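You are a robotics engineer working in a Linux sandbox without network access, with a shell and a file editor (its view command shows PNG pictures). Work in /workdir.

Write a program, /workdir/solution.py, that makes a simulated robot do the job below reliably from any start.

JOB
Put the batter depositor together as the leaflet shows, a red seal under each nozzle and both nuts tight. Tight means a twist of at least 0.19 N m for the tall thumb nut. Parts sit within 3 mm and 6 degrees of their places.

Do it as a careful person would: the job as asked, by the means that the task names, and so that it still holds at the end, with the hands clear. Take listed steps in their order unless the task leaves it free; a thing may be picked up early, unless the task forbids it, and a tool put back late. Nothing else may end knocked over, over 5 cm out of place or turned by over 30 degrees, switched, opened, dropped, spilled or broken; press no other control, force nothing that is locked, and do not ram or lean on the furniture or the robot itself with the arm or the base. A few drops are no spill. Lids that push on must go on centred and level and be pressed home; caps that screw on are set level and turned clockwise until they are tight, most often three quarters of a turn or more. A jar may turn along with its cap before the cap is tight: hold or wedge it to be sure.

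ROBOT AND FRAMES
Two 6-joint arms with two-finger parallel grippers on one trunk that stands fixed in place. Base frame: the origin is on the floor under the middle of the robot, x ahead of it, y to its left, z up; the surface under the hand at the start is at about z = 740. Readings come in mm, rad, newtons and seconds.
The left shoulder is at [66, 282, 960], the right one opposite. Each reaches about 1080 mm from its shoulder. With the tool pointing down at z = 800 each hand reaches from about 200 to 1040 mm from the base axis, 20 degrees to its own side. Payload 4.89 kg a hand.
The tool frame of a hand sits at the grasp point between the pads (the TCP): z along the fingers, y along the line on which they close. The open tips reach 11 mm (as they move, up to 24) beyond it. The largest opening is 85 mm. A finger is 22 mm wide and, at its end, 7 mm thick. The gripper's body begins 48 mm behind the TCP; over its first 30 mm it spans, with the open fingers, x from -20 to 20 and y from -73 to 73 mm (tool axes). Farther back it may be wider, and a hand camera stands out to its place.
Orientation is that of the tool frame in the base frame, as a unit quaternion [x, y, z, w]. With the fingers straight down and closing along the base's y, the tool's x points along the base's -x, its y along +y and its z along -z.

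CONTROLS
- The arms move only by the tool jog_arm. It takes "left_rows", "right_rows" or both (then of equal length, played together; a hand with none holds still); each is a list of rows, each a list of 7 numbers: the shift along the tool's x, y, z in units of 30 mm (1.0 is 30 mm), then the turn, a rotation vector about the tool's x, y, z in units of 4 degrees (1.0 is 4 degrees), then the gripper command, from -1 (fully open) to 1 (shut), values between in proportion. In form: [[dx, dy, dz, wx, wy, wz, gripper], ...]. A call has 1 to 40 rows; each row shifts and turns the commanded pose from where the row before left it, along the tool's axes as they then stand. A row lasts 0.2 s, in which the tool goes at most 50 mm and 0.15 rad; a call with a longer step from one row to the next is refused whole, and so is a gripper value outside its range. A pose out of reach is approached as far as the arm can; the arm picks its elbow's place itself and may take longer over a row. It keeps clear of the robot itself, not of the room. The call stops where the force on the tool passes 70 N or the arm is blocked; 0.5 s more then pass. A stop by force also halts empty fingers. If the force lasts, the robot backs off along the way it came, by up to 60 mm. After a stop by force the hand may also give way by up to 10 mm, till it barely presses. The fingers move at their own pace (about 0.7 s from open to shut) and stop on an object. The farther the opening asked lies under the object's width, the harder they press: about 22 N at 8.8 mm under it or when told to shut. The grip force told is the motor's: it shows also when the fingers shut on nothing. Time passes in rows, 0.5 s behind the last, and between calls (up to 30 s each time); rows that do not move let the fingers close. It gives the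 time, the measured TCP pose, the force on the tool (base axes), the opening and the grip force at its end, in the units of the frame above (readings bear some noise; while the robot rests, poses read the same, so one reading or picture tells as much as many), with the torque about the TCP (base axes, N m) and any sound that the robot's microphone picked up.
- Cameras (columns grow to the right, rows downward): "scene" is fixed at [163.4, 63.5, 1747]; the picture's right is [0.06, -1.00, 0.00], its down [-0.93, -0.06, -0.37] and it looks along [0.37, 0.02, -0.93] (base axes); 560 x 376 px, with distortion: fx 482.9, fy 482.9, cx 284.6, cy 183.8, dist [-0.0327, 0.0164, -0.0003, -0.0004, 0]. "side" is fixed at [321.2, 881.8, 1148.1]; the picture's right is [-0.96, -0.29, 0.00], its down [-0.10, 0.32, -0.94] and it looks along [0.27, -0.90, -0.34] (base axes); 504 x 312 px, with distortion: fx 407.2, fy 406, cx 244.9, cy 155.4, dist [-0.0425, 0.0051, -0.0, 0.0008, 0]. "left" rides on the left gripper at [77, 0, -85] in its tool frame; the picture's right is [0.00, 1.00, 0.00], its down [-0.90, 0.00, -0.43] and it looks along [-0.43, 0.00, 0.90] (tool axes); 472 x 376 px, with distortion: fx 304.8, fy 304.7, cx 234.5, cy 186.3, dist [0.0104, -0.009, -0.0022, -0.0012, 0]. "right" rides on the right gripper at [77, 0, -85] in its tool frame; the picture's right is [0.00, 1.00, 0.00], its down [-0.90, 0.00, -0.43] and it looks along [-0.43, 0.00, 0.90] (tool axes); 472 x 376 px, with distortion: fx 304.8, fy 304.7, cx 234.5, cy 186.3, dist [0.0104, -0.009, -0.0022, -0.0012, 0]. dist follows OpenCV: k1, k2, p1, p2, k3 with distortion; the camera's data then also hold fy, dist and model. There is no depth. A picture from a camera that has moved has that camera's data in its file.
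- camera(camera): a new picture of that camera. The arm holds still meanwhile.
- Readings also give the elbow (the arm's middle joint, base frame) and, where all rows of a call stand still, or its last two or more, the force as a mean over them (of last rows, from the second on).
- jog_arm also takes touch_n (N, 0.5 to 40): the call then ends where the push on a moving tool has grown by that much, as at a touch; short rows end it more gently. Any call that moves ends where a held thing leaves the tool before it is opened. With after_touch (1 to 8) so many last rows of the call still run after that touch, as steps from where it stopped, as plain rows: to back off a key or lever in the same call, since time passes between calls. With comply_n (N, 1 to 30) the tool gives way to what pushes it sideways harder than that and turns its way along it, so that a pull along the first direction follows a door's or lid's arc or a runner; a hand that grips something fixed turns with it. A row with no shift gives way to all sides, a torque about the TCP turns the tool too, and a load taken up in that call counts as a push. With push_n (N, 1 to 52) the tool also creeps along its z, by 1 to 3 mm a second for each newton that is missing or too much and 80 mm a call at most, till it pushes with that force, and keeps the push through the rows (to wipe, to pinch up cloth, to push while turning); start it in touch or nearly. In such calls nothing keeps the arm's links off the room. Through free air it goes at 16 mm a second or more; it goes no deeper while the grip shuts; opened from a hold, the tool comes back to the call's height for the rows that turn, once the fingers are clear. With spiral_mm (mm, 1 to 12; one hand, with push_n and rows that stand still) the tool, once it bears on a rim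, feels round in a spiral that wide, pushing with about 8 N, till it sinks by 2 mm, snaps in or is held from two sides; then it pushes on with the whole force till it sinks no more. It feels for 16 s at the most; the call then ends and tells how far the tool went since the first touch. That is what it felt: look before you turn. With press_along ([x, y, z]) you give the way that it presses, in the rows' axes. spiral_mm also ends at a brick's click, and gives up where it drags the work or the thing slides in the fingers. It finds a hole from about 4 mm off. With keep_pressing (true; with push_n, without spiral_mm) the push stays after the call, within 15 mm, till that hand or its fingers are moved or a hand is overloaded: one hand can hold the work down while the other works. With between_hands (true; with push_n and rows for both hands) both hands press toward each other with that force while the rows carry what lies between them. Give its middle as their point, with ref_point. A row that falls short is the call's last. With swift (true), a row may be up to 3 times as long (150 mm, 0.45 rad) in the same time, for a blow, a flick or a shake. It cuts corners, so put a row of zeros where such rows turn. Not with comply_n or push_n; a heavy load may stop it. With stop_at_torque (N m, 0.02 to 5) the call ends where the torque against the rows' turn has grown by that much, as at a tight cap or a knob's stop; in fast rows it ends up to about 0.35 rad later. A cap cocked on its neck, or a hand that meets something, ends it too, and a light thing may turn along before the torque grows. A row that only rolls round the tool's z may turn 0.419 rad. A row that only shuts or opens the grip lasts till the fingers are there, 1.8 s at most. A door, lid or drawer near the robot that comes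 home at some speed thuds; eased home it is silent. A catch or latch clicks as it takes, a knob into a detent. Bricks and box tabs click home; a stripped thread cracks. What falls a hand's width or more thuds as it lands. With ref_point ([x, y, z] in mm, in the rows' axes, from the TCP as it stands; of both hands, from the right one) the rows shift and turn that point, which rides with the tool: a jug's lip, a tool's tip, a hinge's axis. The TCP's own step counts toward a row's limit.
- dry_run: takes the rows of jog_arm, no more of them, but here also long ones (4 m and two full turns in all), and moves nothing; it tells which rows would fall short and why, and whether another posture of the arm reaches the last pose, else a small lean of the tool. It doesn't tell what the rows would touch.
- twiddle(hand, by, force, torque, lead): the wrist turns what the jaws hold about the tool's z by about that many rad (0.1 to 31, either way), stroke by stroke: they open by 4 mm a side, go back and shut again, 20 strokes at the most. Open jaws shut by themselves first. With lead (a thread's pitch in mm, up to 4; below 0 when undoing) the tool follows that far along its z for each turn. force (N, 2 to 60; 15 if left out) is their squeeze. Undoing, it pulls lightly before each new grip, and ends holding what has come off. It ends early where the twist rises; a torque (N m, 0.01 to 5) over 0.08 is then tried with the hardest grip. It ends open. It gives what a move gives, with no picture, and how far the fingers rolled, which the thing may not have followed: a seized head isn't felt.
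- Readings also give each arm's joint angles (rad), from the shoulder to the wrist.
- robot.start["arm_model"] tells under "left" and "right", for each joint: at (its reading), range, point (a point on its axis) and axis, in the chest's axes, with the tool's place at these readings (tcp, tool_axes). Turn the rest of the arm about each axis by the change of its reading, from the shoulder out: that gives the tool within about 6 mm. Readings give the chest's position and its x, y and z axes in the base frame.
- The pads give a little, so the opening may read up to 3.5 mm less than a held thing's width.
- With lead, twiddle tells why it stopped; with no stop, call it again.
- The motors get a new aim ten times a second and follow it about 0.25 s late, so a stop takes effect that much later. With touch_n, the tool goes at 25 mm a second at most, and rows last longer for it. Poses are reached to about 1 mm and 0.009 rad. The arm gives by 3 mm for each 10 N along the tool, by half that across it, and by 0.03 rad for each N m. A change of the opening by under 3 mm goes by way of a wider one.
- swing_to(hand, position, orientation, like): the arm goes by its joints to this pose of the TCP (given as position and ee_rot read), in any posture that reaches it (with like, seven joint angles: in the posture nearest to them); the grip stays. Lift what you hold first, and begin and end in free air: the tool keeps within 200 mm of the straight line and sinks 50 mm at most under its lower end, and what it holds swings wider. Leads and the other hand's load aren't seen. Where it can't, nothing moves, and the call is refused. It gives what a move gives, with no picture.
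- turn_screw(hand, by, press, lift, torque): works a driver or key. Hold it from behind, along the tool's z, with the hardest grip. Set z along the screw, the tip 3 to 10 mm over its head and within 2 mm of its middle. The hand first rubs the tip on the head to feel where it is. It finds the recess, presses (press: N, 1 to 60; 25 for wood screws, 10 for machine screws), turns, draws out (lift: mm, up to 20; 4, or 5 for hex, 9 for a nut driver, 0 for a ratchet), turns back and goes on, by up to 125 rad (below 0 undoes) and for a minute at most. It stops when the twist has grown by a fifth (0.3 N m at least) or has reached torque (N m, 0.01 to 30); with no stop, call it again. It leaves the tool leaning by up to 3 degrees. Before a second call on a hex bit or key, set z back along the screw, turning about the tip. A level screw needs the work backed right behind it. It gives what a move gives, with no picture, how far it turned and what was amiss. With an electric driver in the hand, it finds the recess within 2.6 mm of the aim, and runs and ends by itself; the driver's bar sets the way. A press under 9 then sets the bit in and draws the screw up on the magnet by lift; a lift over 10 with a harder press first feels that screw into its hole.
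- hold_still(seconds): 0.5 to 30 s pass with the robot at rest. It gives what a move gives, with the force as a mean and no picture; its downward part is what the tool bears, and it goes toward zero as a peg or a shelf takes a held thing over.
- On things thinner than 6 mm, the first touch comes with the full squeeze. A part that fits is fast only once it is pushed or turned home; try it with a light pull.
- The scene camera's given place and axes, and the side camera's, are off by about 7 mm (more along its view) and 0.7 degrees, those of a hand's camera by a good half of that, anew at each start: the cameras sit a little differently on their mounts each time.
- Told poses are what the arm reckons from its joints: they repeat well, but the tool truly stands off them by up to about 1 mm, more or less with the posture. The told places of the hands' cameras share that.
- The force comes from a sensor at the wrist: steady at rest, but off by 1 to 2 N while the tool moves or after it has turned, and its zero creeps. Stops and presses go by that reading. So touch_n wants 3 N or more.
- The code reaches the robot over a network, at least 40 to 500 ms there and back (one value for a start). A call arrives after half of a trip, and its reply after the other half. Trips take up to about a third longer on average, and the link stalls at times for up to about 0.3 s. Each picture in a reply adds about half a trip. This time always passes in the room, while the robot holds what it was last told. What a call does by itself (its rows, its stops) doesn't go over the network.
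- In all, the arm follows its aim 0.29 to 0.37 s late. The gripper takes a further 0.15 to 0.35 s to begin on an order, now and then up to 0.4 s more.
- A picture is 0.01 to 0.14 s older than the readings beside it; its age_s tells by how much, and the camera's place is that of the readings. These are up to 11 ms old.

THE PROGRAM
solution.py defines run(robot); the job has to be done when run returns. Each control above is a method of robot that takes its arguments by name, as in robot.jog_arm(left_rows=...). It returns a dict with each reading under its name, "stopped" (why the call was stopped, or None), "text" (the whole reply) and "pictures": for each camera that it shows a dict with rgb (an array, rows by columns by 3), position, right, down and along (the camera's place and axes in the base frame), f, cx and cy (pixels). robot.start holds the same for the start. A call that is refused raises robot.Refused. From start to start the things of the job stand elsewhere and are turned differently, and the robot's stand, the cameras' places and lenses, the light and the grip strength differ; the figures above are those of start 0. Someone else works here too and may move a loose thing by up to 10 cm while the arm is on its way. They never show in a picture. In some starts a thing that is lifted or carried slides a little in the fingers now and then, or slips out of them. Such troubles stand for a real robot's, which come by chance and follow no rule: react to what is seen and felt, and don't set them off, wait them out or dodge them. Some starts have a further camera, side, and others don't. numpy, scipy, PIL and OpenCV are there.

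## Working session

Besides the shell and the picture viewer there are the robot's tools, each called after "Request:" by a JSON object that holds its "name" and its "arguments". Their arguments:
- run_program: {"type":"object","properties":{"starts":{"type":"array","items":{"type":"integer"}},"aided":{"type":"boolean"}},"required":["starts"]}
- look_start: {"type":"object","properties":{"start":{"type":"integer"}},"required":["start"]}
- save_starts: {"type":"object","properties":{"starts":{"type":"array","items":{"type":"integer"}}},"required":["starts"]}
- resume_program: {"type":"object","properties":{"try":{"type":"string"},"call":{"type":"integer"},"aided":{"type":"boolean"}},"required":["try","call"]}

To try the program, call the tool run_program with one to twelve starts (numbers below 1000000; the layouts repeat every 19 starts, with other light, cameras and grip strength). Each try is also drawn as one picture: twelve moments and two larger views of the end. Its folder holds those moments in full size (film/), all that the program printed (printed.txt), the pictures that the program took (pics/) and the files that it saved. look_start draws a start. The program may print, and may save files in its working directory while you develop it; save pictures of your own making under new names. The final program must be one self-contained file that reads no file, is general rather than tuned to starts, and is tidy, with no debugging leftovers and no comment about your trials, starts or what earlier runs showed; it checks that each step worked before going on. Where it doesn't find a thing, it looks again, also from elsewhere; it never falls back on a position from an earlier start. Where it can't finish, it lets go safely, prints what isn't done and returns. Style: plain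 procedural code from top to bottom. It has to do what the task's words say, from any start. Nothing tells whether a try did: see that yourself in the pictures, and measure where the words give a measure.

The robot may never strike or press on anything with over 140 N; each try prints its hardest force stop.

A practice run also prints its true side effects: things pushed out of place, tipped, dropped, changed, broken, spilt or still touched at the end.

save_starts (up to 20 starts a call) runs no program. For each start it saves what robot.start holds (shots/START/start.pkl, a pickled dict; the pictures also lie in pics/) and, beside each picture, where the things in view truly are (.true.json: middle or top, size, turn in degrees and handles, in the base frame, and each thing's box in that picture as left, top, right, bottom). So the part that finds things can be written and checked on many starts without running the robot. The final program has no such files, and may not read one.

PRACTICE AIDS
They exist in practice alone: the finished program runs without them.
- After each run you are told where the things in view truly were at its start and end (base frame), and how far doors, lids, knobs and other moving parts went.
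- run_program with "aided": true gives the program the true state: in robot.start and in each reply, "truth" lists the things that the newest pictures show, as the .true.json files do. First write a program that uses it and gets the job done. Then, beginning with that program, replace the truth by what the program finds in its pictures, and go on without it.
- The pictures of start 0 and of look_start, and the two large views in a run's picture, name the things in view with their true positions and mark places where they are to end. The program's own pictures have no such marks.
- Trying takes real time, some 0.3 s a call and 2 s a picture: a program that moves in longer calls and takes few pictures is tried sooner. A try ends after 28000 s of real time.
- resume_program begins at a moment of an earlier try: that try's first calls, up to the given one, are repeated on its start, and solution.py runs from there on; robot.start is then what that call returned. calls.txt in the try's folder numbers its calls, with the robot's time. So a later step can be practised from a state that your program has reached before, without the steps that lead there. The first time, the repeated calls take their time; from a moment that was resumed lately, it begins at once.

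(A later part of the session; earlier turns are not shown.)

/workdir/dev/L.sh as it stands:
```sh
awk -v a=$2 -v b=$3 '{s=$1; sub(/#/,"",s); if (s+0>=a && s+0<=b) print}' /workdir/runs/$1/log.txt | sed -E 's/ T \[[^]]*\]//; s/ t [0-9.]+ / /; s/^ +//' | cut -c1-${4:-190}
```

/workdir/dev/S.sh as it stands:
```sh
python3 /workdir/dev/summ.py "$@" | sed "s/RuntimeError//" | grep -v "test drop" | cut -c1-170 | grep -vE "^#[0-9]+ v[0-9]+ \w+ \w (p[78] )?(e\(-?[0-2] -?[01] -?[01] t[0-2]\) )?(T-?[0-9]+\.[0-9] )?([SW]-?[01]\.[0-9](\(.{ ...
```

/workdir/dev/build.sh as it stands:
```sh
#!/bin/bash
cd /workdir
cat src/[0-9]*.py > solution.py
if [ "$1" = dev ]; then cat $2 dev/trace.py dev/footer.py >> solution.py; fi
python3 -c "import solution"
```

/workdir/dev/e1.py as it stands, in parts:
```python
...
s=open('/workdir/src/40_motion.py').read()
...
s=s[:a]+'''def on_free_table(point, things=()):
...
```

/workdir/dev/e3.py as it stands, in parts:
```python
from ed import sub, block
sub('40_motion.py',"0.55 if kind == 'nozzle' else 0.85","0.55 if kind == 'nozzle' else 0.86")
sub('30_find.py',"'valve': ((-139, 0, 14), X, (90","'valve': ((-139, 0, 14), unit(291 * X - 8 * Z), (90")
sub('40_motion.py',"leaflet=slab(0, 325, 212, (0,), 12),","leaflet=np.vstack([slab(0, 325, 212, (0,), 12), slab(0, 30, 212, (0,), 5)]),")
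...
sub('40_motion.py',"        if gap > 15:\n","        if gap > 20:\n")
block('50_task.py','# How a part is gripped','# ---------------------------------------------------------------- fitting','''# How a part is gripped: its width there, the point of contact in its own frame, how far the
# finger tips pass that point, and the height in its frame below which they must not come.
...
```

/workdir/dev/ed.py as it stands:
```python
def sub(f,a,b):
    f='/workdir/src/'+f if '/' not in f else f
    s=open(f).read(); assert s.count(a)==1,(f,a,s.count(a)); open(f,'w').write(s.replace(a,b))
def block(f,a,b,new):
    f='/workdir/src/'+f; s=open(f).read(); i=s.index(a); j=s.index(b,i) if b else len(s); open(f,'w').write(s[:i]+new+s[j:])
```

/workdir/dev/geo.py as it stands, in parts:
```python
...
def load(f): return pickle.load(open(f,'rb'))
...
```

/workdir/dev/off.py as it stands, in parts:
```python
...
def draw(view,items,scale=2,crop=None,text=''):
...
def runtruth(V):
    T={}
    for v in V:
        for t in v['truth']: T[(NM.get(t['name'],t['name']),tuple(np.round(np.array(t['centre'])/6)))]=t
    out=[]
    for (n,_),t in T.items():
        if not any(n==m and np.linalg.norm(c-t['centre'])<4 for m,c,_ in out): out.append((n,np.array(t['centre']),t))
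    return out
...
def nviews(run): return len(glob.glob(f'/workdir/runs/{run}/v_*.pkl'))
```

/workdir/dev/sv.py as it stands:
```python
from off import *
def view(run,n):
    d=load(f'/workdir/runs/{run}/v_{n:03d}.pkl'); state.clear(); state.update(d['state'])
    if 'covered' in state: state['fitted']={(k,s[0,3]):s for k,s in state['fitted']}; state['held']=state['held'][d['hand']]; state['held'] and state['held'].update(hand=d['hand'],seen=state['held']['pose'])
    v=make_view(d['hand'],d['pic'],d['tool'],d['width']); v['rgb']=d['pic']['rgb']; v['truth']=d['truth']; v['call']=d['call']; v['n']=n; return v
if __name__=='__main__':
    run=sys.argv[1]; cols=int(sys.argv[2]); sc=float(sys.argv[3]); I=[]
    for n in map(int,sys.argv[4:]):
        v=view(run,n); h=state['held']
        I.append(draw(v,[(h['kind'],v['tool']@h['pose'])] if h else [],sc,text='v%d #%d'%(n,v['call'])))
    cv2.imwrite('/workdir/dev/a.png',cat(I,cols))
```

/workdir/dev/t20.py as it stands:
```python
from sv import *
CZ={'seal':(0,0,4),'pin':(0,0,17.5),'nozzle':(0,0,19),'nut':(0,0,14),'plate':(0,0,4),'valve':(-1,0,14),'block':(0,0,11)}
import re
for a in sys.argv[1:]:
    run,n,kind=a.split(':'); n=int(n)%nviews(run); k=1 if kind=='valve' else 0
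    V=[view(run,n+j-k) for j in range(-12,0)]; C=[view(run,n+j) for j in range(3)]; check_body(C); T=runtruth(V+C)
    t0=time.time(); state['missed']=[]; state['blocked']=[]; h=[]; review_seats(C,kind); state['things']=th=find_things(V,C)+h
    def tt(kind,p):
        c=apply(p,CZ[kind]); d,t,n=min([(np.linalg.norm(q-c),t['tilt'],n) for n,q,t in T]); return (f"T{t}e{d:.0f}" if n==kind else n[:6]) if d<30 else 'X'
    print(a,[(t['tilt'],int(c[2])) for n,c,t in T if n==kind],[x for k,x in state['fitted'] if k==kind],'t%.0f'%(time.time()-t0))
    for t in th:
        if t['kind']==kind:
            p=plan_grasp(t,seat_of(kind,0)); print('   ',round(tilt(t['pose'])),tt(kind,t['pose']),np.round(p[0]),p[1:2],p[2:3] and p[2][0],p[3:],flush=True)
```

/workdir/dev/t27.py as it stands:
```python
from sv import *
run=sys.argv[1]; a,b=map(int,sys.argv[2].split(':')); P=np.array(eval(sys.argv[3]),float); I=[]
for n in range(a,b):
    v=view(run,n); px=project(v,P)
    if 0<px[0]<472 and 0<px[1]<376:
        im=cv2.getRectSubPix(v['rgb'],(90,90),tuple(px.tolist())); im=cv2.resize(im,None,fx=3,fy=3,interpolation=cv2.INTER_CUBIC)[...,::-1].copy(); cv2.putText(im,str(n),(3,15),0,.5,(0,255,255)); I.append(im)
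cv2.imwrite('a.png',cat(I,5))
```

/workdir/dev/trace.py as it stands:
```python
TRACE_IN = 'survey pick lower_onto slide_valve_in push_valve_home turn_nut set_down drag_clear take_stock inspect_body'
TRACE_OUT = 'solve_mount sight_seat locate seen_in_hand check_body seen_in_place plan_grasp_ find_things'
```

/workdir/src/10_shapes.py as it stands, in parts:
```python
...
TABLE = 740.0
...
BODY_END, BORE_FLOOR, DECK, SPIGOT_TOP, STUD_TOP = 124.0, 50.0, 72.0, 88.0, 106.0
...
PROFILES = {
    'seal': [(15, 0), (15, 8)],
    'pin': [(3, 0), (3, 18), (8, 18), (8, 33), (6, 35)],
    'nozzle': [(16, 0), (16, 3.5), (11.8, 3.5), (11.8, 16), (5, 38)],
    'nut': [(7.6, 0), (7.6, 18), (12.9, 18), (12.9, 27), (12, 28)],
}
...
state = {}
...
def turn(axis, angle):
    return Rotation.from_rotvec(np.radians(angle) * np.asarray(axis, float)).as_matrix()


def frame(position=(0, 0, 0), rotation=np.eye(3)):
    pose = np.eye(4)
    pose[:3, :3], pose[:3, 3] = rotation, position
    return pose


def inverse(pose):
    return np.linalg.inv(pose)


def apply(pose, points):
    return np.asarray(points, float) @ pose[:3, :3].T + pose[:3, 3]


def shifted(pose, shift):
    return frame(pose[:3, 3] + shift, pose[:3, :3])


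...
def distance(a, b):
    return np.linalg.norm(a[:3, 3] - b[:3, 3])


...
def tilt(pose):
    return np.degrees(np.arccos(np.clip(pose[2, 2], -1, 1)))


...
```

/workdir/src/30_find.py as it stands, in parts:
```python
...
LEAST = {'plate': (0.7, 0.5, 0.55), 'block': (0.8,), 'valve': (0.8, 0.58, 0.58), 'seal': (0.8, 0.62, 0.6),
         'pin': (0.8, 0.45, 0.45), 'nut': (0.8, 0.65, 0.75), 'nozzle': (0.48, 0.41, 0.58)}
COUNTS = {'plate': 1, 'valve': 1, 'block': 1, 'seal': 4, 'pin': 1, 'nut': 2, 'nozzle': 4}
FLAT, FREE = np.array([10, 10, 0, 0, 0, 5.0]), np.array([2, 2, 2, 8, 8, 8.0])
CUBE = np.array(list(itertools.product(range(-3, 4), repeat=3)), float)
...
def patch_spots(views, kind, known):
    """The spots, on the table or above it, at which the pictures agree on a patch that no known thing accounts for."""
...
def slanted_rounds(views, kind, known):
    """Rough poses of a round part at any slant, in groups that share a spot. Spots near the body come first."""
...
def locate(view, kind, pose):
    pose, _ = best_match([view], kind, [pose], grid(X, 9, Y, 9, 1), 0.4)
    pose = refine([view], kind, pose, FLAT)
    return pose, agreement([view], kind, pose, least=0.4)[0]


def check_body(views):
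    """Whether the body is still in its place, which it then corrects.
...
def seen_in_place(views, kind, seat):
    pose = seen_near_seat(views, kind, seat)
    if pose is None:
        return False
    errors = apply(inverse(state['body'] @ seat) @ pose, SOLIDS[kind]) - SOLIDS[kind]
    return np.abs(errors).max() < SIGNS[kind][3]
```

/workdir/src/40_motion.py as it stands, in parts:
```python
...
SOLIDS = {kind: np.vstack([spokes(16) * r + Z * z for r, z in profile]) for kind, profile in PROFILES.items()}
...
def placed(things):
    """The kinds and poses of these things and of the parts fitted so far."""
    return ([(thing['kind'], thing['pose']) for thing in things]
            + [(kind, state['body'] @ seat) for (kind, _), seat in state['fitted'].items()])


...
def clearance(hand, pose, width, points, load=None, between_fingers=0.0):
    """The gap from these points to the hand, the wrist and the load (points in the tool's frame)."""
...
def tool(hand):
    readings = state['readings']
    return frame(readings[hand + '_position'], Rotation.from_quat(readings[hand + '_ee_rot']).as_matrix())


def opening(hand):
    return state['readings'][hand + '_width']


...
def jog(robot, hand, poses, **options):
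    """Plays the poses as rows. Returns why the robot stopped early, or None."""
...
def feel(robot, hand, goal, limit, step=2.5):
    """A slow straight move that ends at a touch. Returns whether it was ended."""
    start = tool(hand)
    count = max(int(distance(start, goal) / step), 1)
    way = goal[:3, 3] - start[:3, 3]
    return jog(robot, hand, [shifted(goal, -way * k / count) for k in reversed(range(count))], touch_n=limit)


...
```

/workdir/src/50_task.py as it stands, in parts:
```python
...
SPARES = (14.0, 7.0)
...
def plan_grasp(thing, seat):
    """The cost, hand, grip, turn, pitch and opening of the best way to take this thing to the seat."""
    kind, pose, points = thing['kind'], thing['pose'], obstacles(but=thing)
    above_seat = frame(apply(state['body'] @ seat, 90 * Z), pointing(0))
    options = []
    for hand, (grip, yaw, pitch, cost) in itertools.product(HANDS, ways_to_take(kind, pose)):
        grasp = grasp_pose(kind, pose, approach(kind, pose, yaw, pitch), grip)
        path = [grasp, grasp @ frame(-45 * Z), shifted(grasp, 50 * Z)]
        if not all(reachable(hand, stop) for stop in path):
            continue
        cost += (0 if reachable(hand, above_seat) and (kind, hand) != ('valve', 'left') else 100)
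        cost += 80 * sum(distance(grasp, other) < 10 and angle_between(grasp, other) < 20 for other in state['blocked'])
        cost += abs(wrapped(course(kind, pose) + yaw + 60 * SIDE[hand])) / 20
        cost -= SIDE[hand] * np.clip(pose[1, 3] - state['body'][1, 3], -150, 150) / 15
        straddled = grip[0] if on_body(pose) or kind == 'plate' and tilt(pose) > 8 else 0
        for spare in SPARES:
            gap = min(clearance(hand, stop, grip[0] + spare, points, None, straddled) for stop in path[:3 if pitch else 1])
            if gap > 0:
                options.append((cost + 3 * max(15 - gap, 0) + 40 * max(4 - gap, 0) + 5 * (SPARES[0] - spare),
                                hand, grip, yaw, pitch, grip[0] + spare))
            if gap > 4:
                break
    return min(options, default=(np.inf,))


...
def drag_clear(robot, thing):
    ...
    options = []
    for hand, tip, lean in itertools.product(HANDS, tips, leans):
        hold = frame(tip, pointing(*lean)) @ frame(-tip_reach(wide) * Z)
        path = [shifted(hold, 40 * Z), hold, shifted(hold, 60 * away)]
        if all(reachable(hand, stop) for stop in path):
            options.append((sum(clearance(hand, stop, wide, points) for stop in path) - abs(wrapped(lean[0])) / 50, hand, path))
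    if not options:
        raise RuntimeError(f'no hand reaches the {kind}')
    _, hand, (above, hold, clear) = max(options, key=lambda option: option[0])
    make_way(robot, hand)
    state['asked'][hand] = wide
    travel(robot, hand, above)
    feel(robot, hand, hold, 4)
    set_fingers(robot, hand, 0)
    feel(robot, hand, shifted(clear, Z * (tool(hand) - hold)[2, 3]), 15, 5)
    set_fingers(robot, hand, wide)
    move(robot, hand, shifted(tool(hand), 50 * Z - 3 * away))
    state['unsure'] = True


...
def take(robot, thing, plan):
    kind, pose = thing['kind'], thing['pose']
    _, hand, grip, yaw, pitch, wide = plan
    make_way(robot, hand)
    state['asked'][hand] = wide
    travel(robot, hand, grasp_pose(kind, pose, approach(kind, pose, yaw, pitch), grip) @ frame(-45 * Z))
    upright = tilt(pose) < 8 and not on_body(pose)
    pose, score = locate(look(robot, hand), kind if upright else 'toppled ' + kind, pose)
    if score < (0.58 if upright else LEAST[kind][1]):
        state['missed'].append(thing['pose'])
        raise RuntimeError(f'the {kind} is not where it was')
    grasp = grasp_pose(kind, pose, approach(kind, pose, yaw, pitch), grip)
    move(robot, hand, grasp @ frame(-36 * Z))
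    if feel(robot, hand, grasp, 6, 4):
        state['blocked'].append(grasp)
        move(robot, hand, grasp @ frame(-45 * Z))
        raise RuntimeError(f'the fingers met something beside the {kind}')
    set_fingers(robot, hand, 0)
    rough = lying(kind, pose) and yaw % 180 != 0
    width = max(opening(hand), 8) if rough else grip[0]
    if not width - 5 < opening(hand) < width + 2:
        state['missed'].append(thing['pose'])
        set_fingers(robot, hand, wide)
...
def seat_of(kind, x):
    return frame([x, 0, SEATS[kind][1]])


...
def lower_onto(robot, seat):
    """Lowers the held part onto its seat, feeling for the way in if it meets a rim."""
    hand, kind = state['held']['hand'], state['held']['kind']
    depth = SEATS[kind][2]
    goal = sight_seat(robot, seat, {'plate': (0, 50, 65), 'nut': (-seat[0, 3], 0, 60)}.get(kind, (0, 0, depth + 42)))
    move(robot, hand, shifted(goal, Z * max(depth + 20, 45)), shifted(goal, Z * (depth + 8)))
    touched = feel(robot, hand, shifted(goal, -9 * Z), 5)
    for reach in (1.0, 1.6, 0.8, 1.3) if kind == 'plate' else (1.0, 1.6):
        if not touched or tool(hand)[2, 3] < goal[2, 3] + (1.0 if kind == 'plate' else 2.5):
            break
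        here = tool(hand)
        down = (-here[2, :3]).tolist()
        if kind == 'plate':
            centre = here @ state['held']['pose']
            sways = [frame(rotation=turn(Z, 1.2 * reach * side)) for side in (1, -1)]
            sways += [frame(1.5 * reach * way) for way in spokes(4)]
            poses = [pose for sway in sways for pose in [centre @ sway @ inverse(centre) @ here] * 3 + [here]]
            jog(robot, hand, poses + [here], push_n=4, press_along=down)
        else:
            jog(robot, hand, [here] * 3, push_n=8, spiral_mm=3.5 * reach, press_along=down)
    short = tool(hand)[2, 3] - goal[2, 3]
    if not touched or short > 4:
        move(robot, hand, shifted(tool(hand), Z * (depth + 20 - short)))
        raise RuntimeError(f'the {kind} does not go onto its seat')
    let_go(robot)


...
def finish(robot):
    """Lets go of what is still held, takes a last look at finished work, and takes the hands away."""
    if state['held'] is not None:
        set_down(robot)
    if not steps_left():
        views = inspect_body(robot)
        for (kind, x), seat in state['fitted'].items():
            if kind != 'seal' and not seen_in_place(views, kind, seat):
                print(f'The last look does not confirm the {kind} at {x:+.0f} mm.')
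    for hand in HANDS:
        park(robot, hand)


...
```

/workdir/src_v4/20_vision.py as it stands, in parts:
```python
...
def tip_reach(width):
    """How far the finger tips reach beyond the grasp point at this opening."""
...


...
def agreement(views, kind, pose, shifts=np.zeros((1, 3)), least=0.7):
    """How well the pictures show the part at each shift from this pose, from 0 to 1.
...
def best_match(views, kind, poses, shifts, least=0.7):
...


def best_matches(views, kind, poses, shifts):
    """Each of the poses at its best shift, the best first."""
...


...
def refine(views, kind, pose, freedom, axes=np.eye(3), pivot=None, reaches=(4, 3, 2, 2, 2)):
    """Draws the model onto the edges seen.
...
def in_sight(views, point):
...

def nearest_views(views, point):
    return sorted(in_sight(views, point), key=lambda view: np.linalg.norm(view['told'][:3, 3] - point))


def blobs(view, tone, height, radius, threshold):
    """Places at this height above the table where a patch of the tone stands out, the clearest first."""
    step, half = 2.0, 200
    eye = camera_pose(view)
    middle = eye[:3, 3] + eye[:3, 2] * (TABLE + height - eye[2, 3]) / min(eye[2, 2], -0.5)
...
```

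View /workdir/dev/a.png

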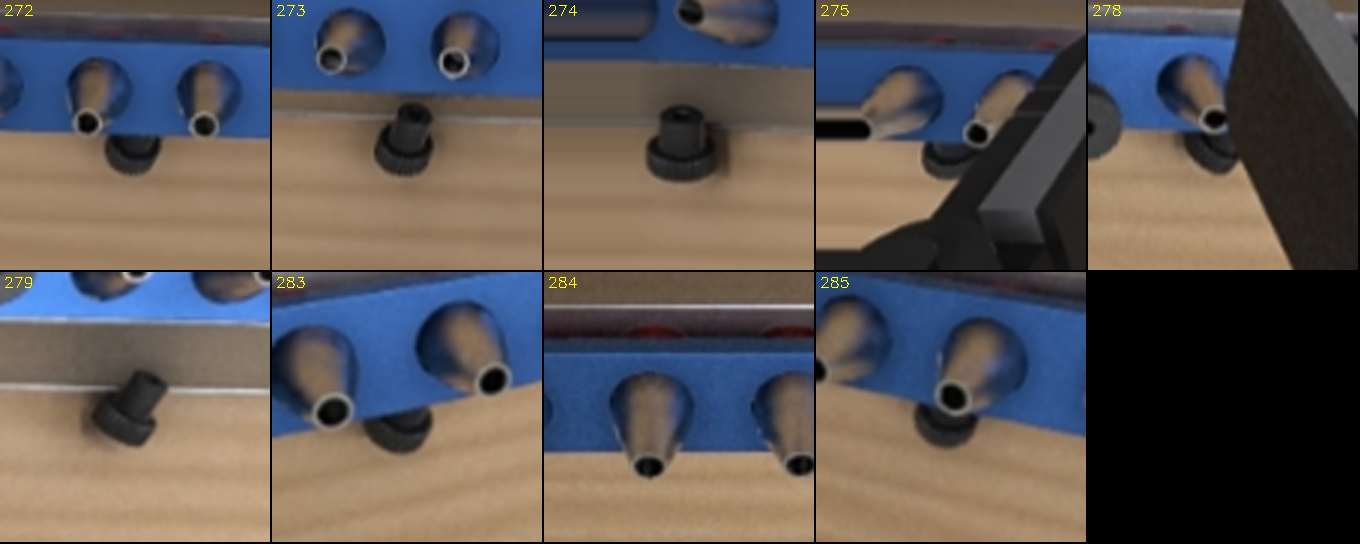

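```bash
cd /workdir/dev; python3 - <<'EOF'
from ed import *
sub('20_vision.py',"""def nearest_views(views, point):
    return sorted(in_sight(views, point), key=lambda view: np.linalg.norm(view['told'][:3, 3] - point))
""","""def nearest_views(views, point):
    \"\"\"The pictures of this point, the nearest first, and those in which the body is in the way last.\"\"\"
    def rank(view):
        ray = apply(inverse(state['body']), np.linspace(point, view['told'][:3, 3], 80))
        return np.all(np.abs(ray) < (BODY_END, 35, DECK), axis=1).any(), np.linalg.norm(ray[-1] - ray[0])

    return sorted(in_sight(views, point), key=rank)
""")
sub('50_task.py',"""            if gap > 0:
                options.append((cost + 3""","""            tips = apply(grasp, [[0, side * (wide / 2 + 7.5), tip_reach(wide)] for side in (1, -1)])
            if gap > 0 and tips[:, 2].min() > TABLE:
                options.append((cost + 3""")
sub('50_task.py',"""        for spare in SPARES:
            gap = min(clearance(hand, stop, grip[0] + spare, points, None, straddled) for stop in path[:3 if pitch else 1])
""","""        for spare in SPARES:
            wide = grip[0] + spare
            gap = min(clearance(hand, stop, wide, points, None, straddled) for stop in path[:3 if pitch else 1])
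""")
sub('50_task.py',"hand, grip, yaw, pitch, grip[0] + spare))","hand, grip, yaw, pitch, wide))")
sub('50_task.py',"""    feel(robot, hand, shifted(clear, Z * (tool(hand) - hold)[2, 3]), 15, 5)
""","""    here = tool(hand)
    if kind == 'plate':
        jog(robot, hand, [shifted(here, away * way) for way in range(2, 61, 2)], push_n=3, press_along=downward(hand))
    else:
        feel(robot, hand, shifted(here, 60 * away), 15, 5)
""")
sub('50_task.py',"_, hand, (above, hold, clear) = max","_, hand, (above, hold, _) = max")
sub('50_task.py',"""        here = tool(hand)
        down = (-here[2, :3]).tolist()
""","""        here, down = tool(hand), downward(hand)
""")
sub('40_motion.py',"""def opening(hand):""","""def downward(hand):
    return (-tool(hand)[2, :3]).tolist()


def opening(hand):""")
EOF
./build.sh; python3 t20.py 025_start81:-3:nut 025_start81:-18:nut 025_start81:-33:nut 025_start57:111:plate 025_start82:-3:nut; n=$(ls ../runs/025_start82/v_*.pkl | wc -l); python3 t27.py 025_start82 $((n-15)):$n 728,-98,752
```

```text
025_start81:-3:nut [(0, 852), (111, 757)] [-110.0] t63
025_start81:-18:nut [(0, 852), (111, 757)] [-110.0] t55
025_start81:-33:nut [(0, 852), (111, 757)] [-110.0] t57
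025_start57:111:plate [(37, 755)] [] t17
    38 T37e2 706.0 ('right',) 38 (-180, -55, 45.0)
025_start82:-3:nut [(69, 752), (0, 852)] [-110.0] t66
    74 X 35.0 ('left',) 26 (0, -55, 40.0)
```

View /workdir/dev/a.png

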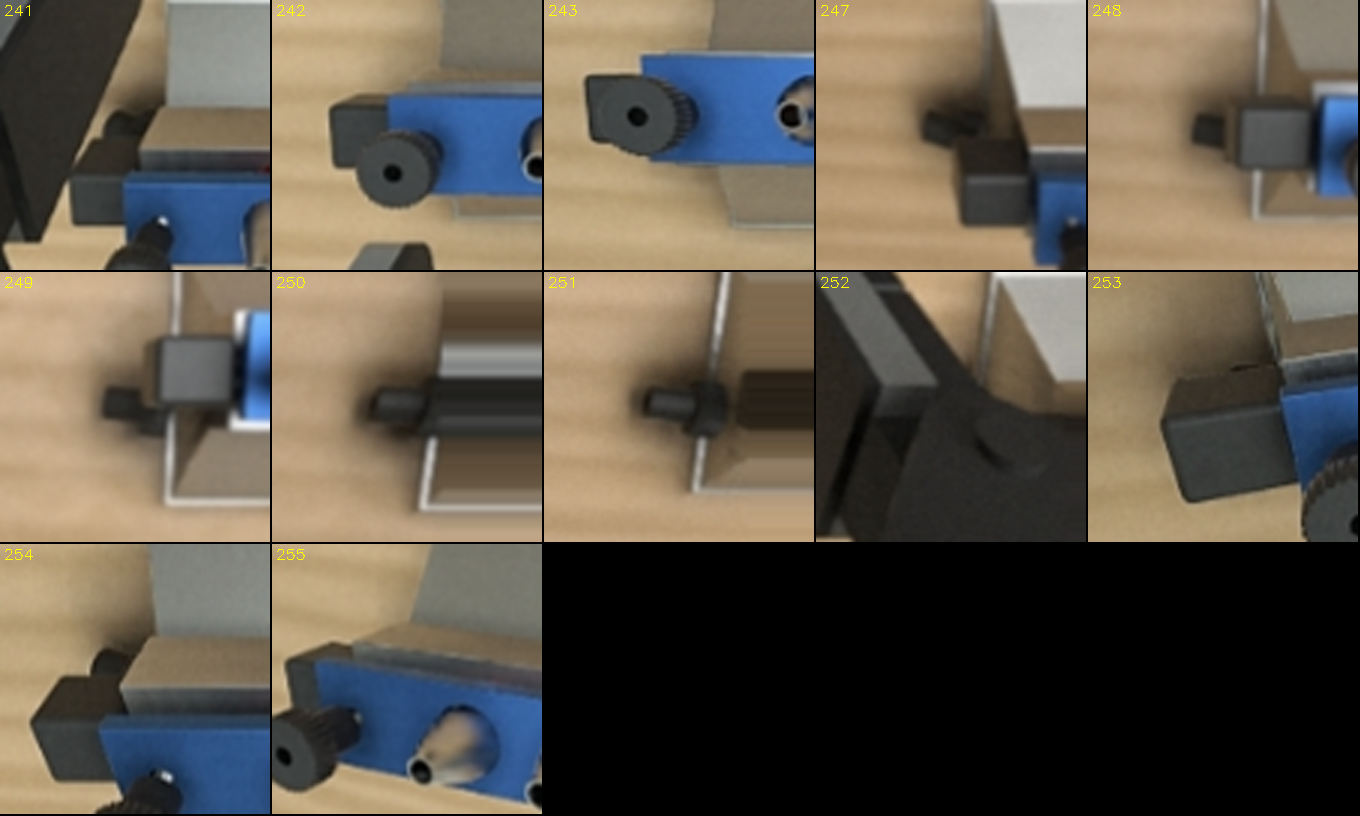

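```bash
cd /workdir/dev; cat > t28.py <<'EOF'
from sv import *
run='025_start81'
for off in (3,18,33):
    n=nviews(run)-off
    V=[view(run,n+j) for j in range(-12,0)]; C=[view(run,n+j) for j in range(3)]; check_body(C); views=V+C
    things=[t for t in state['things'] if t['kind']!='nut']; kind='nut'; model='toppled nut'
    known = [apply(pose, SOLIDS[part]) for part, pose in placed(things) if part in PROFILES or part == 'leaflet']
    P=np.array([811,-44,757.]); sp=patch_spots(views,kind,known)
    print(len(sp),[(i,s.round().tolist()) for i,s in enumerate(sp) if np.linalg.norm(s-P)<30], sorted(round(np.linalg.norm(s-state['body'][:3,3])) for s in sp))
    for poses in slanted_rounds(views,kind,known):
        c=np.mean([apply(pose, SOLIDS[kind].mean(axis=0)) for pose in poses], axis=0)
        if np.linalg.norm(c-P)>30: continue
        near=nearest_views(views,c)[:3]
        pose, _ = best_match(near, model, best_matches(near, model, poses, 3*CUBE)[:20], CUBE)
        centre = apply(pose, SOLIDS[kind].mean(axis=0)); pose = refine(near, model, pose, FREE, pivot=centre)
        print([v['n'] for v in near],apply(pose,[0,0,14]).round(),tilt(pose),[agreement([v],model,pose)[0].round(2) for v in near])
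run='025_start82'; v=view(run,nviews(run)-1); print([t for t in v['truth'] or [] if 'nut' in t['name']]); state['things']=[t for t in state['things'] if t['kind']!='nut']
pose=frame([728,-98,752],turn(X,-69))@frame(-14*Z); print(apply(inverse(state['body']),[728,-98,752]),plan_grasp({'kind':'nut','pose':pose},seat_of('nut',110)))
EOF
python3 t28.py
```

```text
30 [(0, [821.0, -47.0, 752.0]), (3, [809.0, -44.0, 775.0])] [36, 41, 53, 63, 71, 75, 82, 83, 84, 96, 100, 105, 119, 122, 131, 132, 140, 145, 149, 158, 161, 167, 167, 174, 187, 202, 217, 228, 230, 245]
[283, 285, 273] [804. -39. 779.] 121.20745519286203 [np.float64(-0.01), np.float64(0.44), np.float64(0.88)]
[283, 285, 273] [817. -46. 760.] 162.72918087835316 [np.float64(0.4), np.float64(0.58), np.float64(0.62)]
30 [(0, [820.0, -47.0, 752.0]), (6, [810.0, -45.0, 775.0])] [17, 37, 40, 42, 56, 72, 74, 76, 83, 87, 88, 94, 101, 116, 122, 141, 144, 146, 149, 158, 159, 167, 174, 179, 188, 213, 224, 228, 237, 246]
[268, 270, 264] [810. -45. 759.] 120.9688460165973 [np.float64(0.26), np.float64(0.51), np.float64(0.83)]
[264, 258, 263] [812. -44. 754.] 111.85129647652306 [np.float64(0.87), np.float64(0.7), np.float64(0.28)]
30 [(0, [818.0, -45.0, 752.0]), (5, [809.0, -45.0, 775.0])] [30, 48, 72, 72, 77, 87, 92, 98, 99, 108, 108, 119, 128, 134, 139, 139, 151, 158, 164, 168, 168, 170, 178, 185, 220, 224, 228, 243, 244, 320]
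[253, 255, 249] [809. -48. 760.] 54.99097724041109 [np.float64(0.31), np.float64(0.36), np.float64(0.58)]
[249, 243, 242] [812. -43. 757.] 119.22186505793555 [np.float64(0.75), np.float64(0.84), np.float64(0.63)]
[{'name': 'tall thumb nut', 'centre': [728.0, -98.0, 752.0], 'size': [26.0, 26.0, 28.0], 'yaw': 1.0, 'tilt': 69, 'foot_top_z': [732.0, 773.0]}, {'name': 'tall thumb nut', 'centre': [715.0, -60.0, 852.0], 'size': [26.0, 26.0, 28.0], 'yaw': 144.0, 'tilt': 0, 'foot_top_z': [838.0, 866.0]}]
[-148.22  -13.13   12.17] (inf,)
```

```bash
cd /workdir/dev; python3 - <<'EOF'
from ed import *
sub('20_vision.py',"(BODY_END, 35, DECK)","(BODY_END, 40, STUD_TOP)")
EOF
./build.sh; cat > t28.py <<'EOF'
from sv import *
for a in sys.argv[1:]:
    run,n,kind=a.split(':'); n=int(n)%nviews(run)
    V=[view(run,n+j) for j in range(-12,0)]; C=[view(run,n+j) for j in range(3)]; check_body(C); views=V+C; T=runtruth(views)
    things=[t for t in state['things'] if t['kind']!=kind]; model='toppled '+kind
    known = [apply(pose, SOLIDS[part]) for part, pose in placed(things) if part in PROFILES or part == 'leaflet']; R=[]
    for poses in slanted_rounds(views,kind,known):
        c=np.mean([apply(pose, SOLIDS[kind].mean(axis=0)) for pose in poses], axis=0)
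        near=nearest_views(views,c)[:3]
        pose, _ = best_match(near, model, best_matches(near, model, poses, 3*CUBE)[:20], CUBE)
        centre = apply(pose, SOLIDS[kind].mean(axis=0)); pose = refine(near, model, pose, FREE, pivot=centre)
        d=min(np.linalg.norm(q-centre) for k,q,t in T if k==kind)
        R.append((round(agreement(near,model,pose)[0],2).item(),'T%d'%tilt(pose) if d<10 else 'x',apply(inverse(state['body']),centre).round().astype(int).tolist()))
    print(a,sorted(R)[::-1][:4])
EOF
nproc; for a in 025_start81:-3 025_start81:-18 025_start81:-33 025_start82:-3 025_start82:-18 025_start82:-33; do python3 t28.py $a:nut & done; wait
```

```text
2
025_start81:-33:nut [(0.62, 'T111', [-18, -66, 13]), (0.45, 'x', [24, -7, 3]), (0.44, 'T54', [-24, -63, 24]), (0.42, 'x', [95, -9, 0])]
025_start81:-3:nut [(0.58, 'T111', [-17, -65, 13]), (0.51, 'T65', [-24, -63, 24]), (0.41, 'x', [-65, -7, 3]), (0.38, 'x', [-76, -8, 0])]
025_start81:-18:nut [(0.78, 'T114', [-17, -63, 15]), (0.5, 'T71', [-20, -64, 23]), (0.43, 'x', [74, -8, 3]), (0.42, 'x', [41, -7, 3])]
025_start82:-18:nut [(0.48, 'x', [-147, -8, 0]), (0.42, 'x', [-37, -7, 3]), (0.41, 'x', [-148, 4, 29]), (0.38, 'x', [-30, -151, 0])]
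025_start82:-3:nut [(0.5, 'x', [-150, -6, 0]), (0.46, 'x', [-154, -5, 40]), (0.4, 'x', [89, 23, 66]), (0.37, 'x', [17, -80, 23])]
025_start82:-33:nut [(0.5, 'x', [-155, -8, 0]), (0.45, 'x', [96, -9, 1]), (0.43, 'x', [-129, -7, 41]), (0.42, 'x', [-39, -8, 0])]
```

```bash
cd /workdir/dev; python3 - <<'EOF'
from ed import *
sub('30_find.py',"'nut': (0.8, 0.65, 0.75)","'nut': (0.8, 0.65, 0.65)")
EOF
cat > mkresume.py <<'EOF'
import sys,pickle,base64
d=pickle.load(open(f'/workdir/runs/{sys.argv[1]}/v_{int(sys.argv[2]):03d}.pkl','rb')); print('call',d['call'])
open('/workdir/dev/x11.py','w').write(open('/workdir/dev/x5.py').read()+f'''
TRIES = 9
_ts = take_stock
def take_stock(robot, kind):
    if not state.get('loaded'):
        import pickle, base64
        state.update(pickle.loads(base64.b64decode({base64.b64encode(pickle.dumps(d['state'],2))!r}))); state.update(loaded=1, unsure=True, missed=[], blocked=[])
        return
    _ts(robot, kind)
''')
EOF
cat x5.py; python3 mkresume.py 025_start57 113; ./build.sh dev dev/x11.py; sed -n 344,347p ../runs/025_start57/calls.txt | cut -c1-150
```

```text
TRIES = 12
def run_nut_down(robot, x): state['done'].add(('run down', x))
def tighten_nut(robot, x): state['done'].add(('tight', x))
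call 345
344 897.0 s jog_arm
345 897.1 s camera
346 925.1 s jog_arm
347 931.5 s jog_arm
```

Request:
{"name": "resume_program", "arguments": {"try": "025_start57", "call": 345, "aided": true}}

```text
start 57: the program ran to its end; ended at 1320 s after 156 calls; force stops 0; side effects: none; picture: runs/026_start57/film.png
truly, at the start (base frame, mm): depositor body middle [602.0, 84.0, 793.0], turned -88.0 degrees; slide valve middle [425.0, -184.0, 754.0], turned -173.0 degrees; stop pin middle [718.0, 134.0, 757.0], turned -59.0 degrees; red seal middle [527.0, 345.0, 744.0], turned 88.0 degrees; steel nozzle middle [729.0, 80.0, 759.0], turned -15.0 degrees; red seal middle [396.0, 181.0, 744.0], turned 67.0 degrees; steel nozzle middle [632.0, -159.0, 759.0], turned -46.0 degrees; red seal middle [616.0, 329.0, 744.0], turned -127.0 degrees; steel nozzle middle [723.0, -182.0, 759.0], turned -170.0 degrees; red seal middle [712.0, 362.0, 744.0], turned 131.0 degrees; steel nozzle middle [749.0, -280.0, 759.0], turned -36.0 degrees; clamp plate middle [501.0, 189.0, 744.0], turned -89.0 degrees; tall thumb nut middle [734.0, -40.0, 754.0], turned 89.0 degrees; tall thumb nut middle [712.0, 20.0, 754.0], turned 71.0 degrees; pin block middle [730.0, 245.0, 751.0], turned -90.0 degrees; leaflet middle [879.0, 0.0, 873.0], turned -90.0 degrees
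truly, at the end (base frame, mm): depositor body middle [603.0, 84.0, 793.0], turned -88.0 degrees; slide valve middle [603.0, 83.0, 804.0], turned -88.0 degrees; stop pin middle [597.0, 221.0, 801.0], turned -87.0 degrees; red seal middle [602.0, 105.0, 816.0], turned 61.0 degrees; steel nozzle middle [605.0, 21.0, 839.0], turned 17.0 degrees; red seal middle [600.0, 146.0, 816.0], turned 42.0 degrees; steel nozzle middle [602.0, 105.0, 839.0], turned -13.0 degrees; red seal middle [604.0, 63.0, 816.0], turned -144.0 degrees; steel nozzle middle [600.0, 147.0, 839.0], turned -137.0 degrees; red seal middle [605.0, 21.0, 816.0], turned 105.0 degrees; steel nozzle middle [604.0, 63.0, 839.0], turned -4.0 degrees; clamp plate middle [603.0, 84.0, 828.0], turned -88.0 degrees; tall thumb nut middle [607.0, -26.0, 852.0], turned 120.0 degrees; tall thumb nut middle [598.0, 194.0, 852.0], turned 104.0 degrees; grinding cone middle [525.0, -510.0, 751.0], turned -90.0 degrees; flour drawer middle [542.0, -606.0, 760.0], turned -84.0 degrees
The depositor is put together and both nuts are tight.
```

```bash
cd /workdir/dev; sh S.sh 026_start57; grep -A12 "> drag_clear" ../runs/026_start57/log.txt | sed -E 's/ T \[[^]]*\]//' | cut -c1-200; grep "clamp plate" ../runs/026_start57/log.txt | head -3; python3 mkresume.py 025_start81 255; ./build.sh dev dev/x11.py
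```

```text
===== 026_start57
 nozT nozT nozT nozT plaF nozT nozT nozT nozT plaF nozT nozT nozT nozT plaF
#143 v52 nut r e(0 0 -0 t0) T0.3 mT valT pinT nozT nozT nozT nozT plaT nutT nutT
 #33 > drag_clear  plate<551.3 76.7 750.6 y-87.1 z(-38.3 -2.1)>
  #34 ~  l 14  <542.8 97.1 818.5 y3.2 z(19.8 1.0)v> F [2.3, 3.2, -3.5] w 0.0 34.6 t 984.0 
  #35 +  l 15 {'touch_n': 4} <542.8 96.9 788.2 y2.6 z(20.0 1.1)v> F [0.0, 0.1, 0.0] w 0.0 34.2 t 987.4 stopped in row 14 (left hand): TOUCH
  #36 +  l 30 {'push_n': 3} <482.7 94.3 766.2 y2.6 z(20.1 1.1)v> F [1.6, 0.2, 1.8] w 0.0 34.4 t 994.2 
  #37 ~  l 5  <485.3 95.0 814.9 y2.6 z(20.0 1.2)v> F [0.1, 0.4, -0.3] w 0.0 34.3 t 996.0 
#37 > take_stock  plate
 #38 + hold_still r 0 {'seconds': 1.0} <379.6 -499.9 1070.5 y-0.1 z(0.0 0.0)v> F [4.5, -0.8, 1.7] w 85.1 0.1 t 997.6 
 #38 > survey 
  #39 ~  l 15  <446.4 15.8 1058.0 y-0.3 z(-14.9 -0.1)v> F [0.0, -0.1, 1.6] w 0.0 35.0 t 1001.5 
  #40 ~  l 2  <446.4 15.8 1057.9 y-0.3 z(-14.9 -0.1)v> F [0.0, 0.2, 1.8] w 85.1 0.1 t 1003.5 
  #41 TRUTH slide valve [603.0, 83.0, 804.0] -88.00 tilt 0
  #41 TRUTH clamp plate [546.0, 76.0, 754.0] -88.00 tilt 35
  #42 ~  l 10  <637.6 15.3 1058.2 y0.2 z(-14.9 -0.1)v> F [-0.2, -0.5, 1.7] w 85.1 0.0 t 1006.6 
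--
 #71 > drag_clear  plate<549.2 76.3 750.1 y-87.1 z(-35.5 -2.0)>
  #72 ~  l 14  <540.6 97.3 818.5 y3.0 z(19.9 1.1)v> F [-0.2, -0.5, 0.5] w 0.0 23.4 t 1090.5 
  #73 +  l 16 {'touch_n': 4} <540.8 97.2 787.1 y3.0 z(19.9 1.1)v> F [-0.5, 0.6, -0.4] w 0.0 23.6 t 1094.0 stopped in row 14 (left hand): TOUCH
  #74 +  l 30 {'push_n': 3} <480.9 94.0 766.2 y3.1 z(20.0 1.1)v> F [1.9, 1.0, 2.5] w 0.0 26.9 t 1100.8 
  #75 ~  l 5  <483.8 94.0 815.0 y3.0 z(19.9 1.1)v> F [0.1, -0.1, -1.3] w 0.0 23.2 t 1102.6 
#75 > take_stock  plate
 #76 + hold_still r 0 {'seconds': 1.0} <379.2 -499.8 1069.9 y-0.1 z(-0.0 -0.1)v> F [4.6, -1.6, 1.6] w 85.1 0.1 t 1104.2 
 #76 > survey 
  #77 ~  l 15  <492.6 59.9 1057.7 y0.0 z(-14.9 0.1)v> F [-0.7, -0.3, 1.0] w 0.0 23.8 t 1108.1 
  #78 ~  l 2  <492.4 59.9 1057.8 y0.0 z(-14.9 0.1)v> F [-0.4, 0.1, 1.3] w 85.1 0.1 t 1110.3 
  #79 TRUTH clamp plate [492.0, 73.0, 744.0] -77.00 tilt 0
  #80 ~  l 10  <682.7 59.0 1058.2 y0.0 z(-14.9 0.1)v> F [-0.4, 0.4, 1.4] w 85.1 0.0 t 1113.4 
  #82 ~  l 7  <750.5 88.5 1058.1 y0.0 z(-14.9 0.1)v> F [-0.2, 0.5, 0.7] w 85.1 0.1 t 1115.9 
  #41 TRUTH clamp plate [546.0, 76.0, 754.0] -88.00 tilt 35
  #79 TRUTH clamp plate [492.0, 73.0, 744.0] -77.00 tilt 0
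 #117 TRUTH clamp plate [553.0, 81.0, 893.0] -87.00 tilt 1
call 680
```

Request:
{"name": "resume_program", "arguments": {"try": "025_start81", "call": 680, "aided": true}}

```text
start 81: the program ran to its end; ended at 2203 s after 175 calls; force stops 0; side effects: none; picture: runs/027_start81/film.png
truly, at the start (base frame, mm): depositor body middle [750.0, -25.0, 793.0], turned -92.0 degrees; slide valve middle [593.0, -229.0, 754.0], turned -172.0 degrees; stop pin middle [826.0, 274.0, 757.0], turned 75.0 degrees; red seal middle [755.0, 162.0, 744.0], turned -89.0 degrees; steel nozzle middle [993.0, -307.0, 759.0], turned -31.0 degrees; red seal middle [866.0, 341.0, 744.0], turned 40.0 degrees; steel nozzle middle [937.0, -386.0, 759.0], turned -35.0 degrees; red seal middle [787.0, 231.0, 744.0], turned 179.0 degrees; steel nozzle middle [874.0, 49.0, 759.0], turned -159.0 degrees; red seal middle [709.0, 349.0, 744.0], turned -30.0 degrees; steel nozzle middle [867.0, -46.0, 759.0], turned 165.0 degrees; clamp plate middle [530.0, 71.0, 744.0], turned -130.0 degrees; tall thumb nut middle [631.0, -300.0, 754.0], turned 157.0 degrees; tall thumb nut middle [797.0, -193.0, 754.0], turned -98.0 degrees; grinding cone middle [675.0, -560.0, 751.0], turned -90.0 degrees; grinding ring middle [755.0, -550.0, 755.0], turned -90.0 degrees
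truly, at the end (base frame, mm): depositor body middle [750.0, -25.0, 793.0], turned -92.0 degrees; slide valve middle [750.0, -26.0, 804.0], turned -92.0 degrees; stop pin middle [754.0, 112.0, 801.0], turned 44.0 degrees; red seal middle [752.0, 38.0, 816.0], turned -46.0 degrees; steel nozzle middle [750.0, -46.0, 839.0], turned -3.0 degrees; red seal middle [751.0, -5.0, 816.0], turned 15.0 degrees; steel nozzle middle [752.0, 37.0, 839.0], turned -7.0 degrees; red seal middle [750.0, -46.0, 816.0], turned 147.0 degrees; steel nozzle middle [748.0, -88.0, 839.0], turned -169.0 degrees; red seal middle [748.0, -88.0, 816.0], turned -61.0 degrees; steel nozzle middle [751.0, -5.0, 839.0], turned -167.0 degrees; clamp plate middle [750.0, -26.0, 828.0], turned -92.0 degrees; tall thumb nut middle [747.0, -135.0, 852.0], turned -174.0 degrees; tall thumb nut middle [811.0, -45.0, 757.0], turned 49.0 degrees; grinding cone middle [675.0, -560.0, 751.0], turned -90.0 degrees
Trouble: the fingers met something beside the nut.
Trouble: no loose nut is in sight.
Trouble: no loose nut is in sight.
Trouble: the nut is not where it was.
Not done: nut at +110 mm, run down at +110 mm, tight at -110 mm, tight at +110 mm.
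```

```bash
cd /workdir/dev; sh S.sh '027_*'
```

```text
===== 027_start81
 nutT nutF
#35 v15 TOPPLED nut <798.8 -39.1 760.2 y-83.9 z(61.6 -19.5)v> <798.1 -39.0 760.2 y-85.1 z(60.8 -20.6)v> 0.67
#38 ! pick ('the fingers met something beside the nut') nutT nutF
#72 ! pick ('no loose nut is in sight') nutT nutF
#105 ! pick ('no loose nut is in sight') nutT nutF
#140 v61 TOPPLED nut <798.9 -39.7 760.6 y-58.1 z(58.8 -18.6)v> <798.0 -39.4 760.6 y-59.3 z(58.0 -19.8)v> 0.60
#140 ! pick ('the nut is not where it was') nutT nutF
```

```bash
cd /workdir/dev; sh L.sh 027_start81 32 39 200 | tail -9; grep "thumb nut" ../runs/027_start81/log.txt | head; python3 - <<'EOF'
from sv import *
v=view('027_start81',15); t=[t for t in state['things'] if t['kind']=='nut'][0]; p,s=locate(v,'toppled nut',t['pose'])
print(plan_grasp(t,seat_of('nut',110)), apply(p,[0,0,14]),tilt(p))
cv2.imwrite('a.png',draw(v,[('toppled nut',p)],2))
EOF
```

```text
#34 ~  r 35  <826.1 -49.4 809.6 y159.4 z(-8.0 3.0)v> F [0.5, 0.2, 0.0] w 40.0 0.0 
#35 locate v15 toppled nut <798.8 -39.1 760.2 y-83.9 z(61.6 -19.5)v> -> [<798.1 -39.0 760.2 y-85.1 z(60.8 -20.6)v> 0.67]
#36 ~  r 2  <825.0 -49.6 801.7 y157.8 z(-7.0 3.0)v> F [-0.1, 0.2, 0.2] w 40.0 0.1 
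#37 +  r 9 {'touch_n': 6} <821.6 -47.4 769.6 y158.3 z(-7.5 2.7)v> F [1.3, 0.3, 0.4] w 40.0 0.0 stopped in row 9 (right hand): TOUCH
#38 ~  r 2  <824.5 -50.2 810.3 y158.3 z(-7.3 3.4)v> F [0.3, 0.2, -0.5] w 40.0 0.0 
#38 ! pick RuntimeError('the fingers met something beside the nut')
#38 > take_stock  nut
#39 + hold_still r 0 {'seconds': 1.0} <824.5 -50.4 810.3 y158.3 z(-7.3 3.4)v> F [0.3, -0.2, -0.8] w 40.0 0.0 
#39 > survey 
  #42 TRUTH tall thumb nut [811.0, -45.0, 757.0] 49.00 tilt 111
(np.float64(345.4340738508354), 'right', (26, (0, 0, 23), 10, 6), -180, 8, 40.0) [810.28 -43.87 755.42] 109.80402348653143
```

View /workdir/dev/a.png

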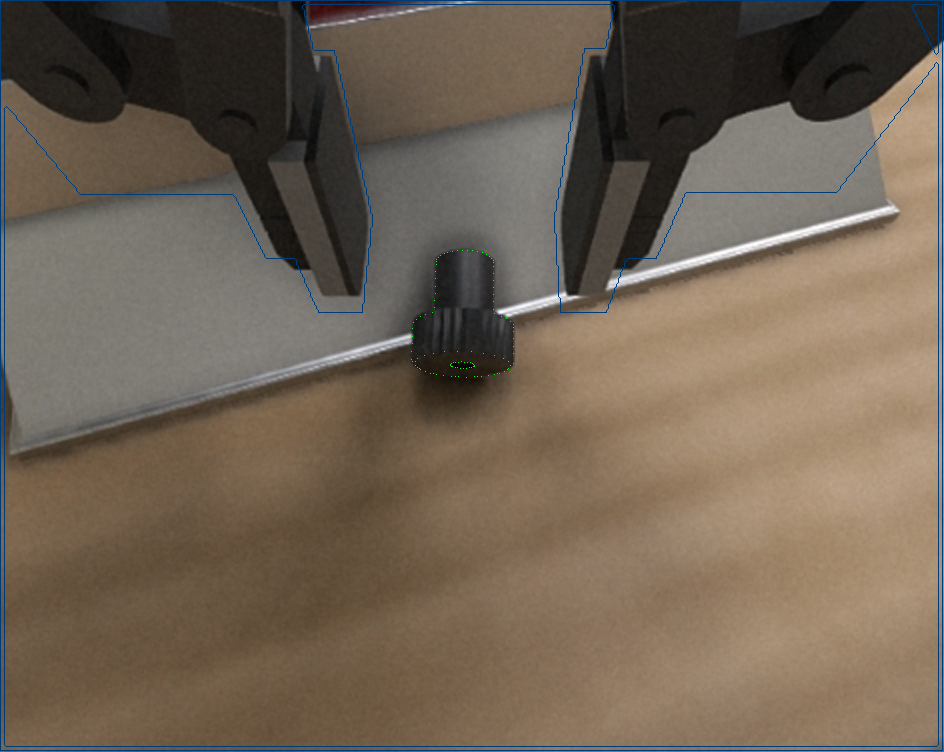

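```bash
cd /workdir/dev; grep -h "locate v[0-9]* toppled" ../runs/0{18,19,2}*/log.txt | awk '{print $5, $NF}' | tr -d ']' | sort -k1,1 -k2,2n | awk '{a[$1]=a[$1]" "$2} END{for(k in a) print k, a[k]}'; python3 - <<'EOF'
from ed import *
sub('50_task.py',"""    if feel(robot, hand, grasp, 6, 4):
        state['blocked']""","""    if feel(robot, hand, grasp, 6, 4) and distance(tool(hand), grasp) > grip[2] - 3:
        state['blocked']""")
sub('50_task.py',"""        jog(robot, hand, [shifted(here, away * way) for way in range(2, 61, 2)], push_n=3, press_along=downward(hand))
""","""        slide = [shifted(here, away * way - Z * min(way / 3, pose[2, 3] - TABLE)) for way in np.linspace(0, 60, 40)]
        jog(robot, hand, slide, push_n=3, press_along=downward(hand))
""")
EOF
```

```text
nut  0.18 0.20 0.33 0.52 0.52 0.60 0.66 0.67 0.72 0.83 0.83 0.89 0.89 0.92 0.93 0.93 0.94 0.94 0.95 0.95 0.97
plate  0.90 0.92 0.92 0.93 0.93 0.93 0.94 0.95 0.96
pin  0.07 0.35 0.42 0.52 0.56 0.63 0.63 0.68 0.70 0.71 0.72 0.73 0.73 0.74 0.76 0.77 0.79 0.79 0.82
seal  0.48 0.65 0.73 0.77 0.81 0.82 0.83 0.83 0.84 0.86 0.87 0.88 0.89 0.91 0.95 0.95
valve  0.19 0.30 0.31 0.34 0.39 0.39 0.47 0.47 0.53 0.57 0.74 0.78 0.79 0.80 0.81 0.83 0.84 0.87 0.88 0.98
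nozzle  0.24 0.27 0.44 0.52 0.59 0.62 0.63 0.64 0.66 0.68 0.69 0.90
```

```bash
cd /workdir/dev; python3 - <<'EOF'
from ed import *
sub('50_task.py',"(0.58 if upright else LEAST[kind][1])","(0.58 if upright else min(LEAST[kind][1], 0.55))")
sub('50_task.py',"""        for (kind, x), seat in state['fitted'].items():
            if kind != 'seal' and not seen_in_place(views, kind, seat):
                print(f'The last look does not confirm the {kind} at {x:+.0f} mm.')
""","""        for (kind, x), seat in list(state['fitted'].items()):
            if kind != 'seal' and not seen_in_place(views, kind, seat):
                print(f'The last look does not confirm the {kind} at {x:+.0f} mm.')
                del state['fitted'][kind, x]
""")
EOF
cp -r ../src ../src_v5; ./build.sh dev
```

```text
(no output)
```

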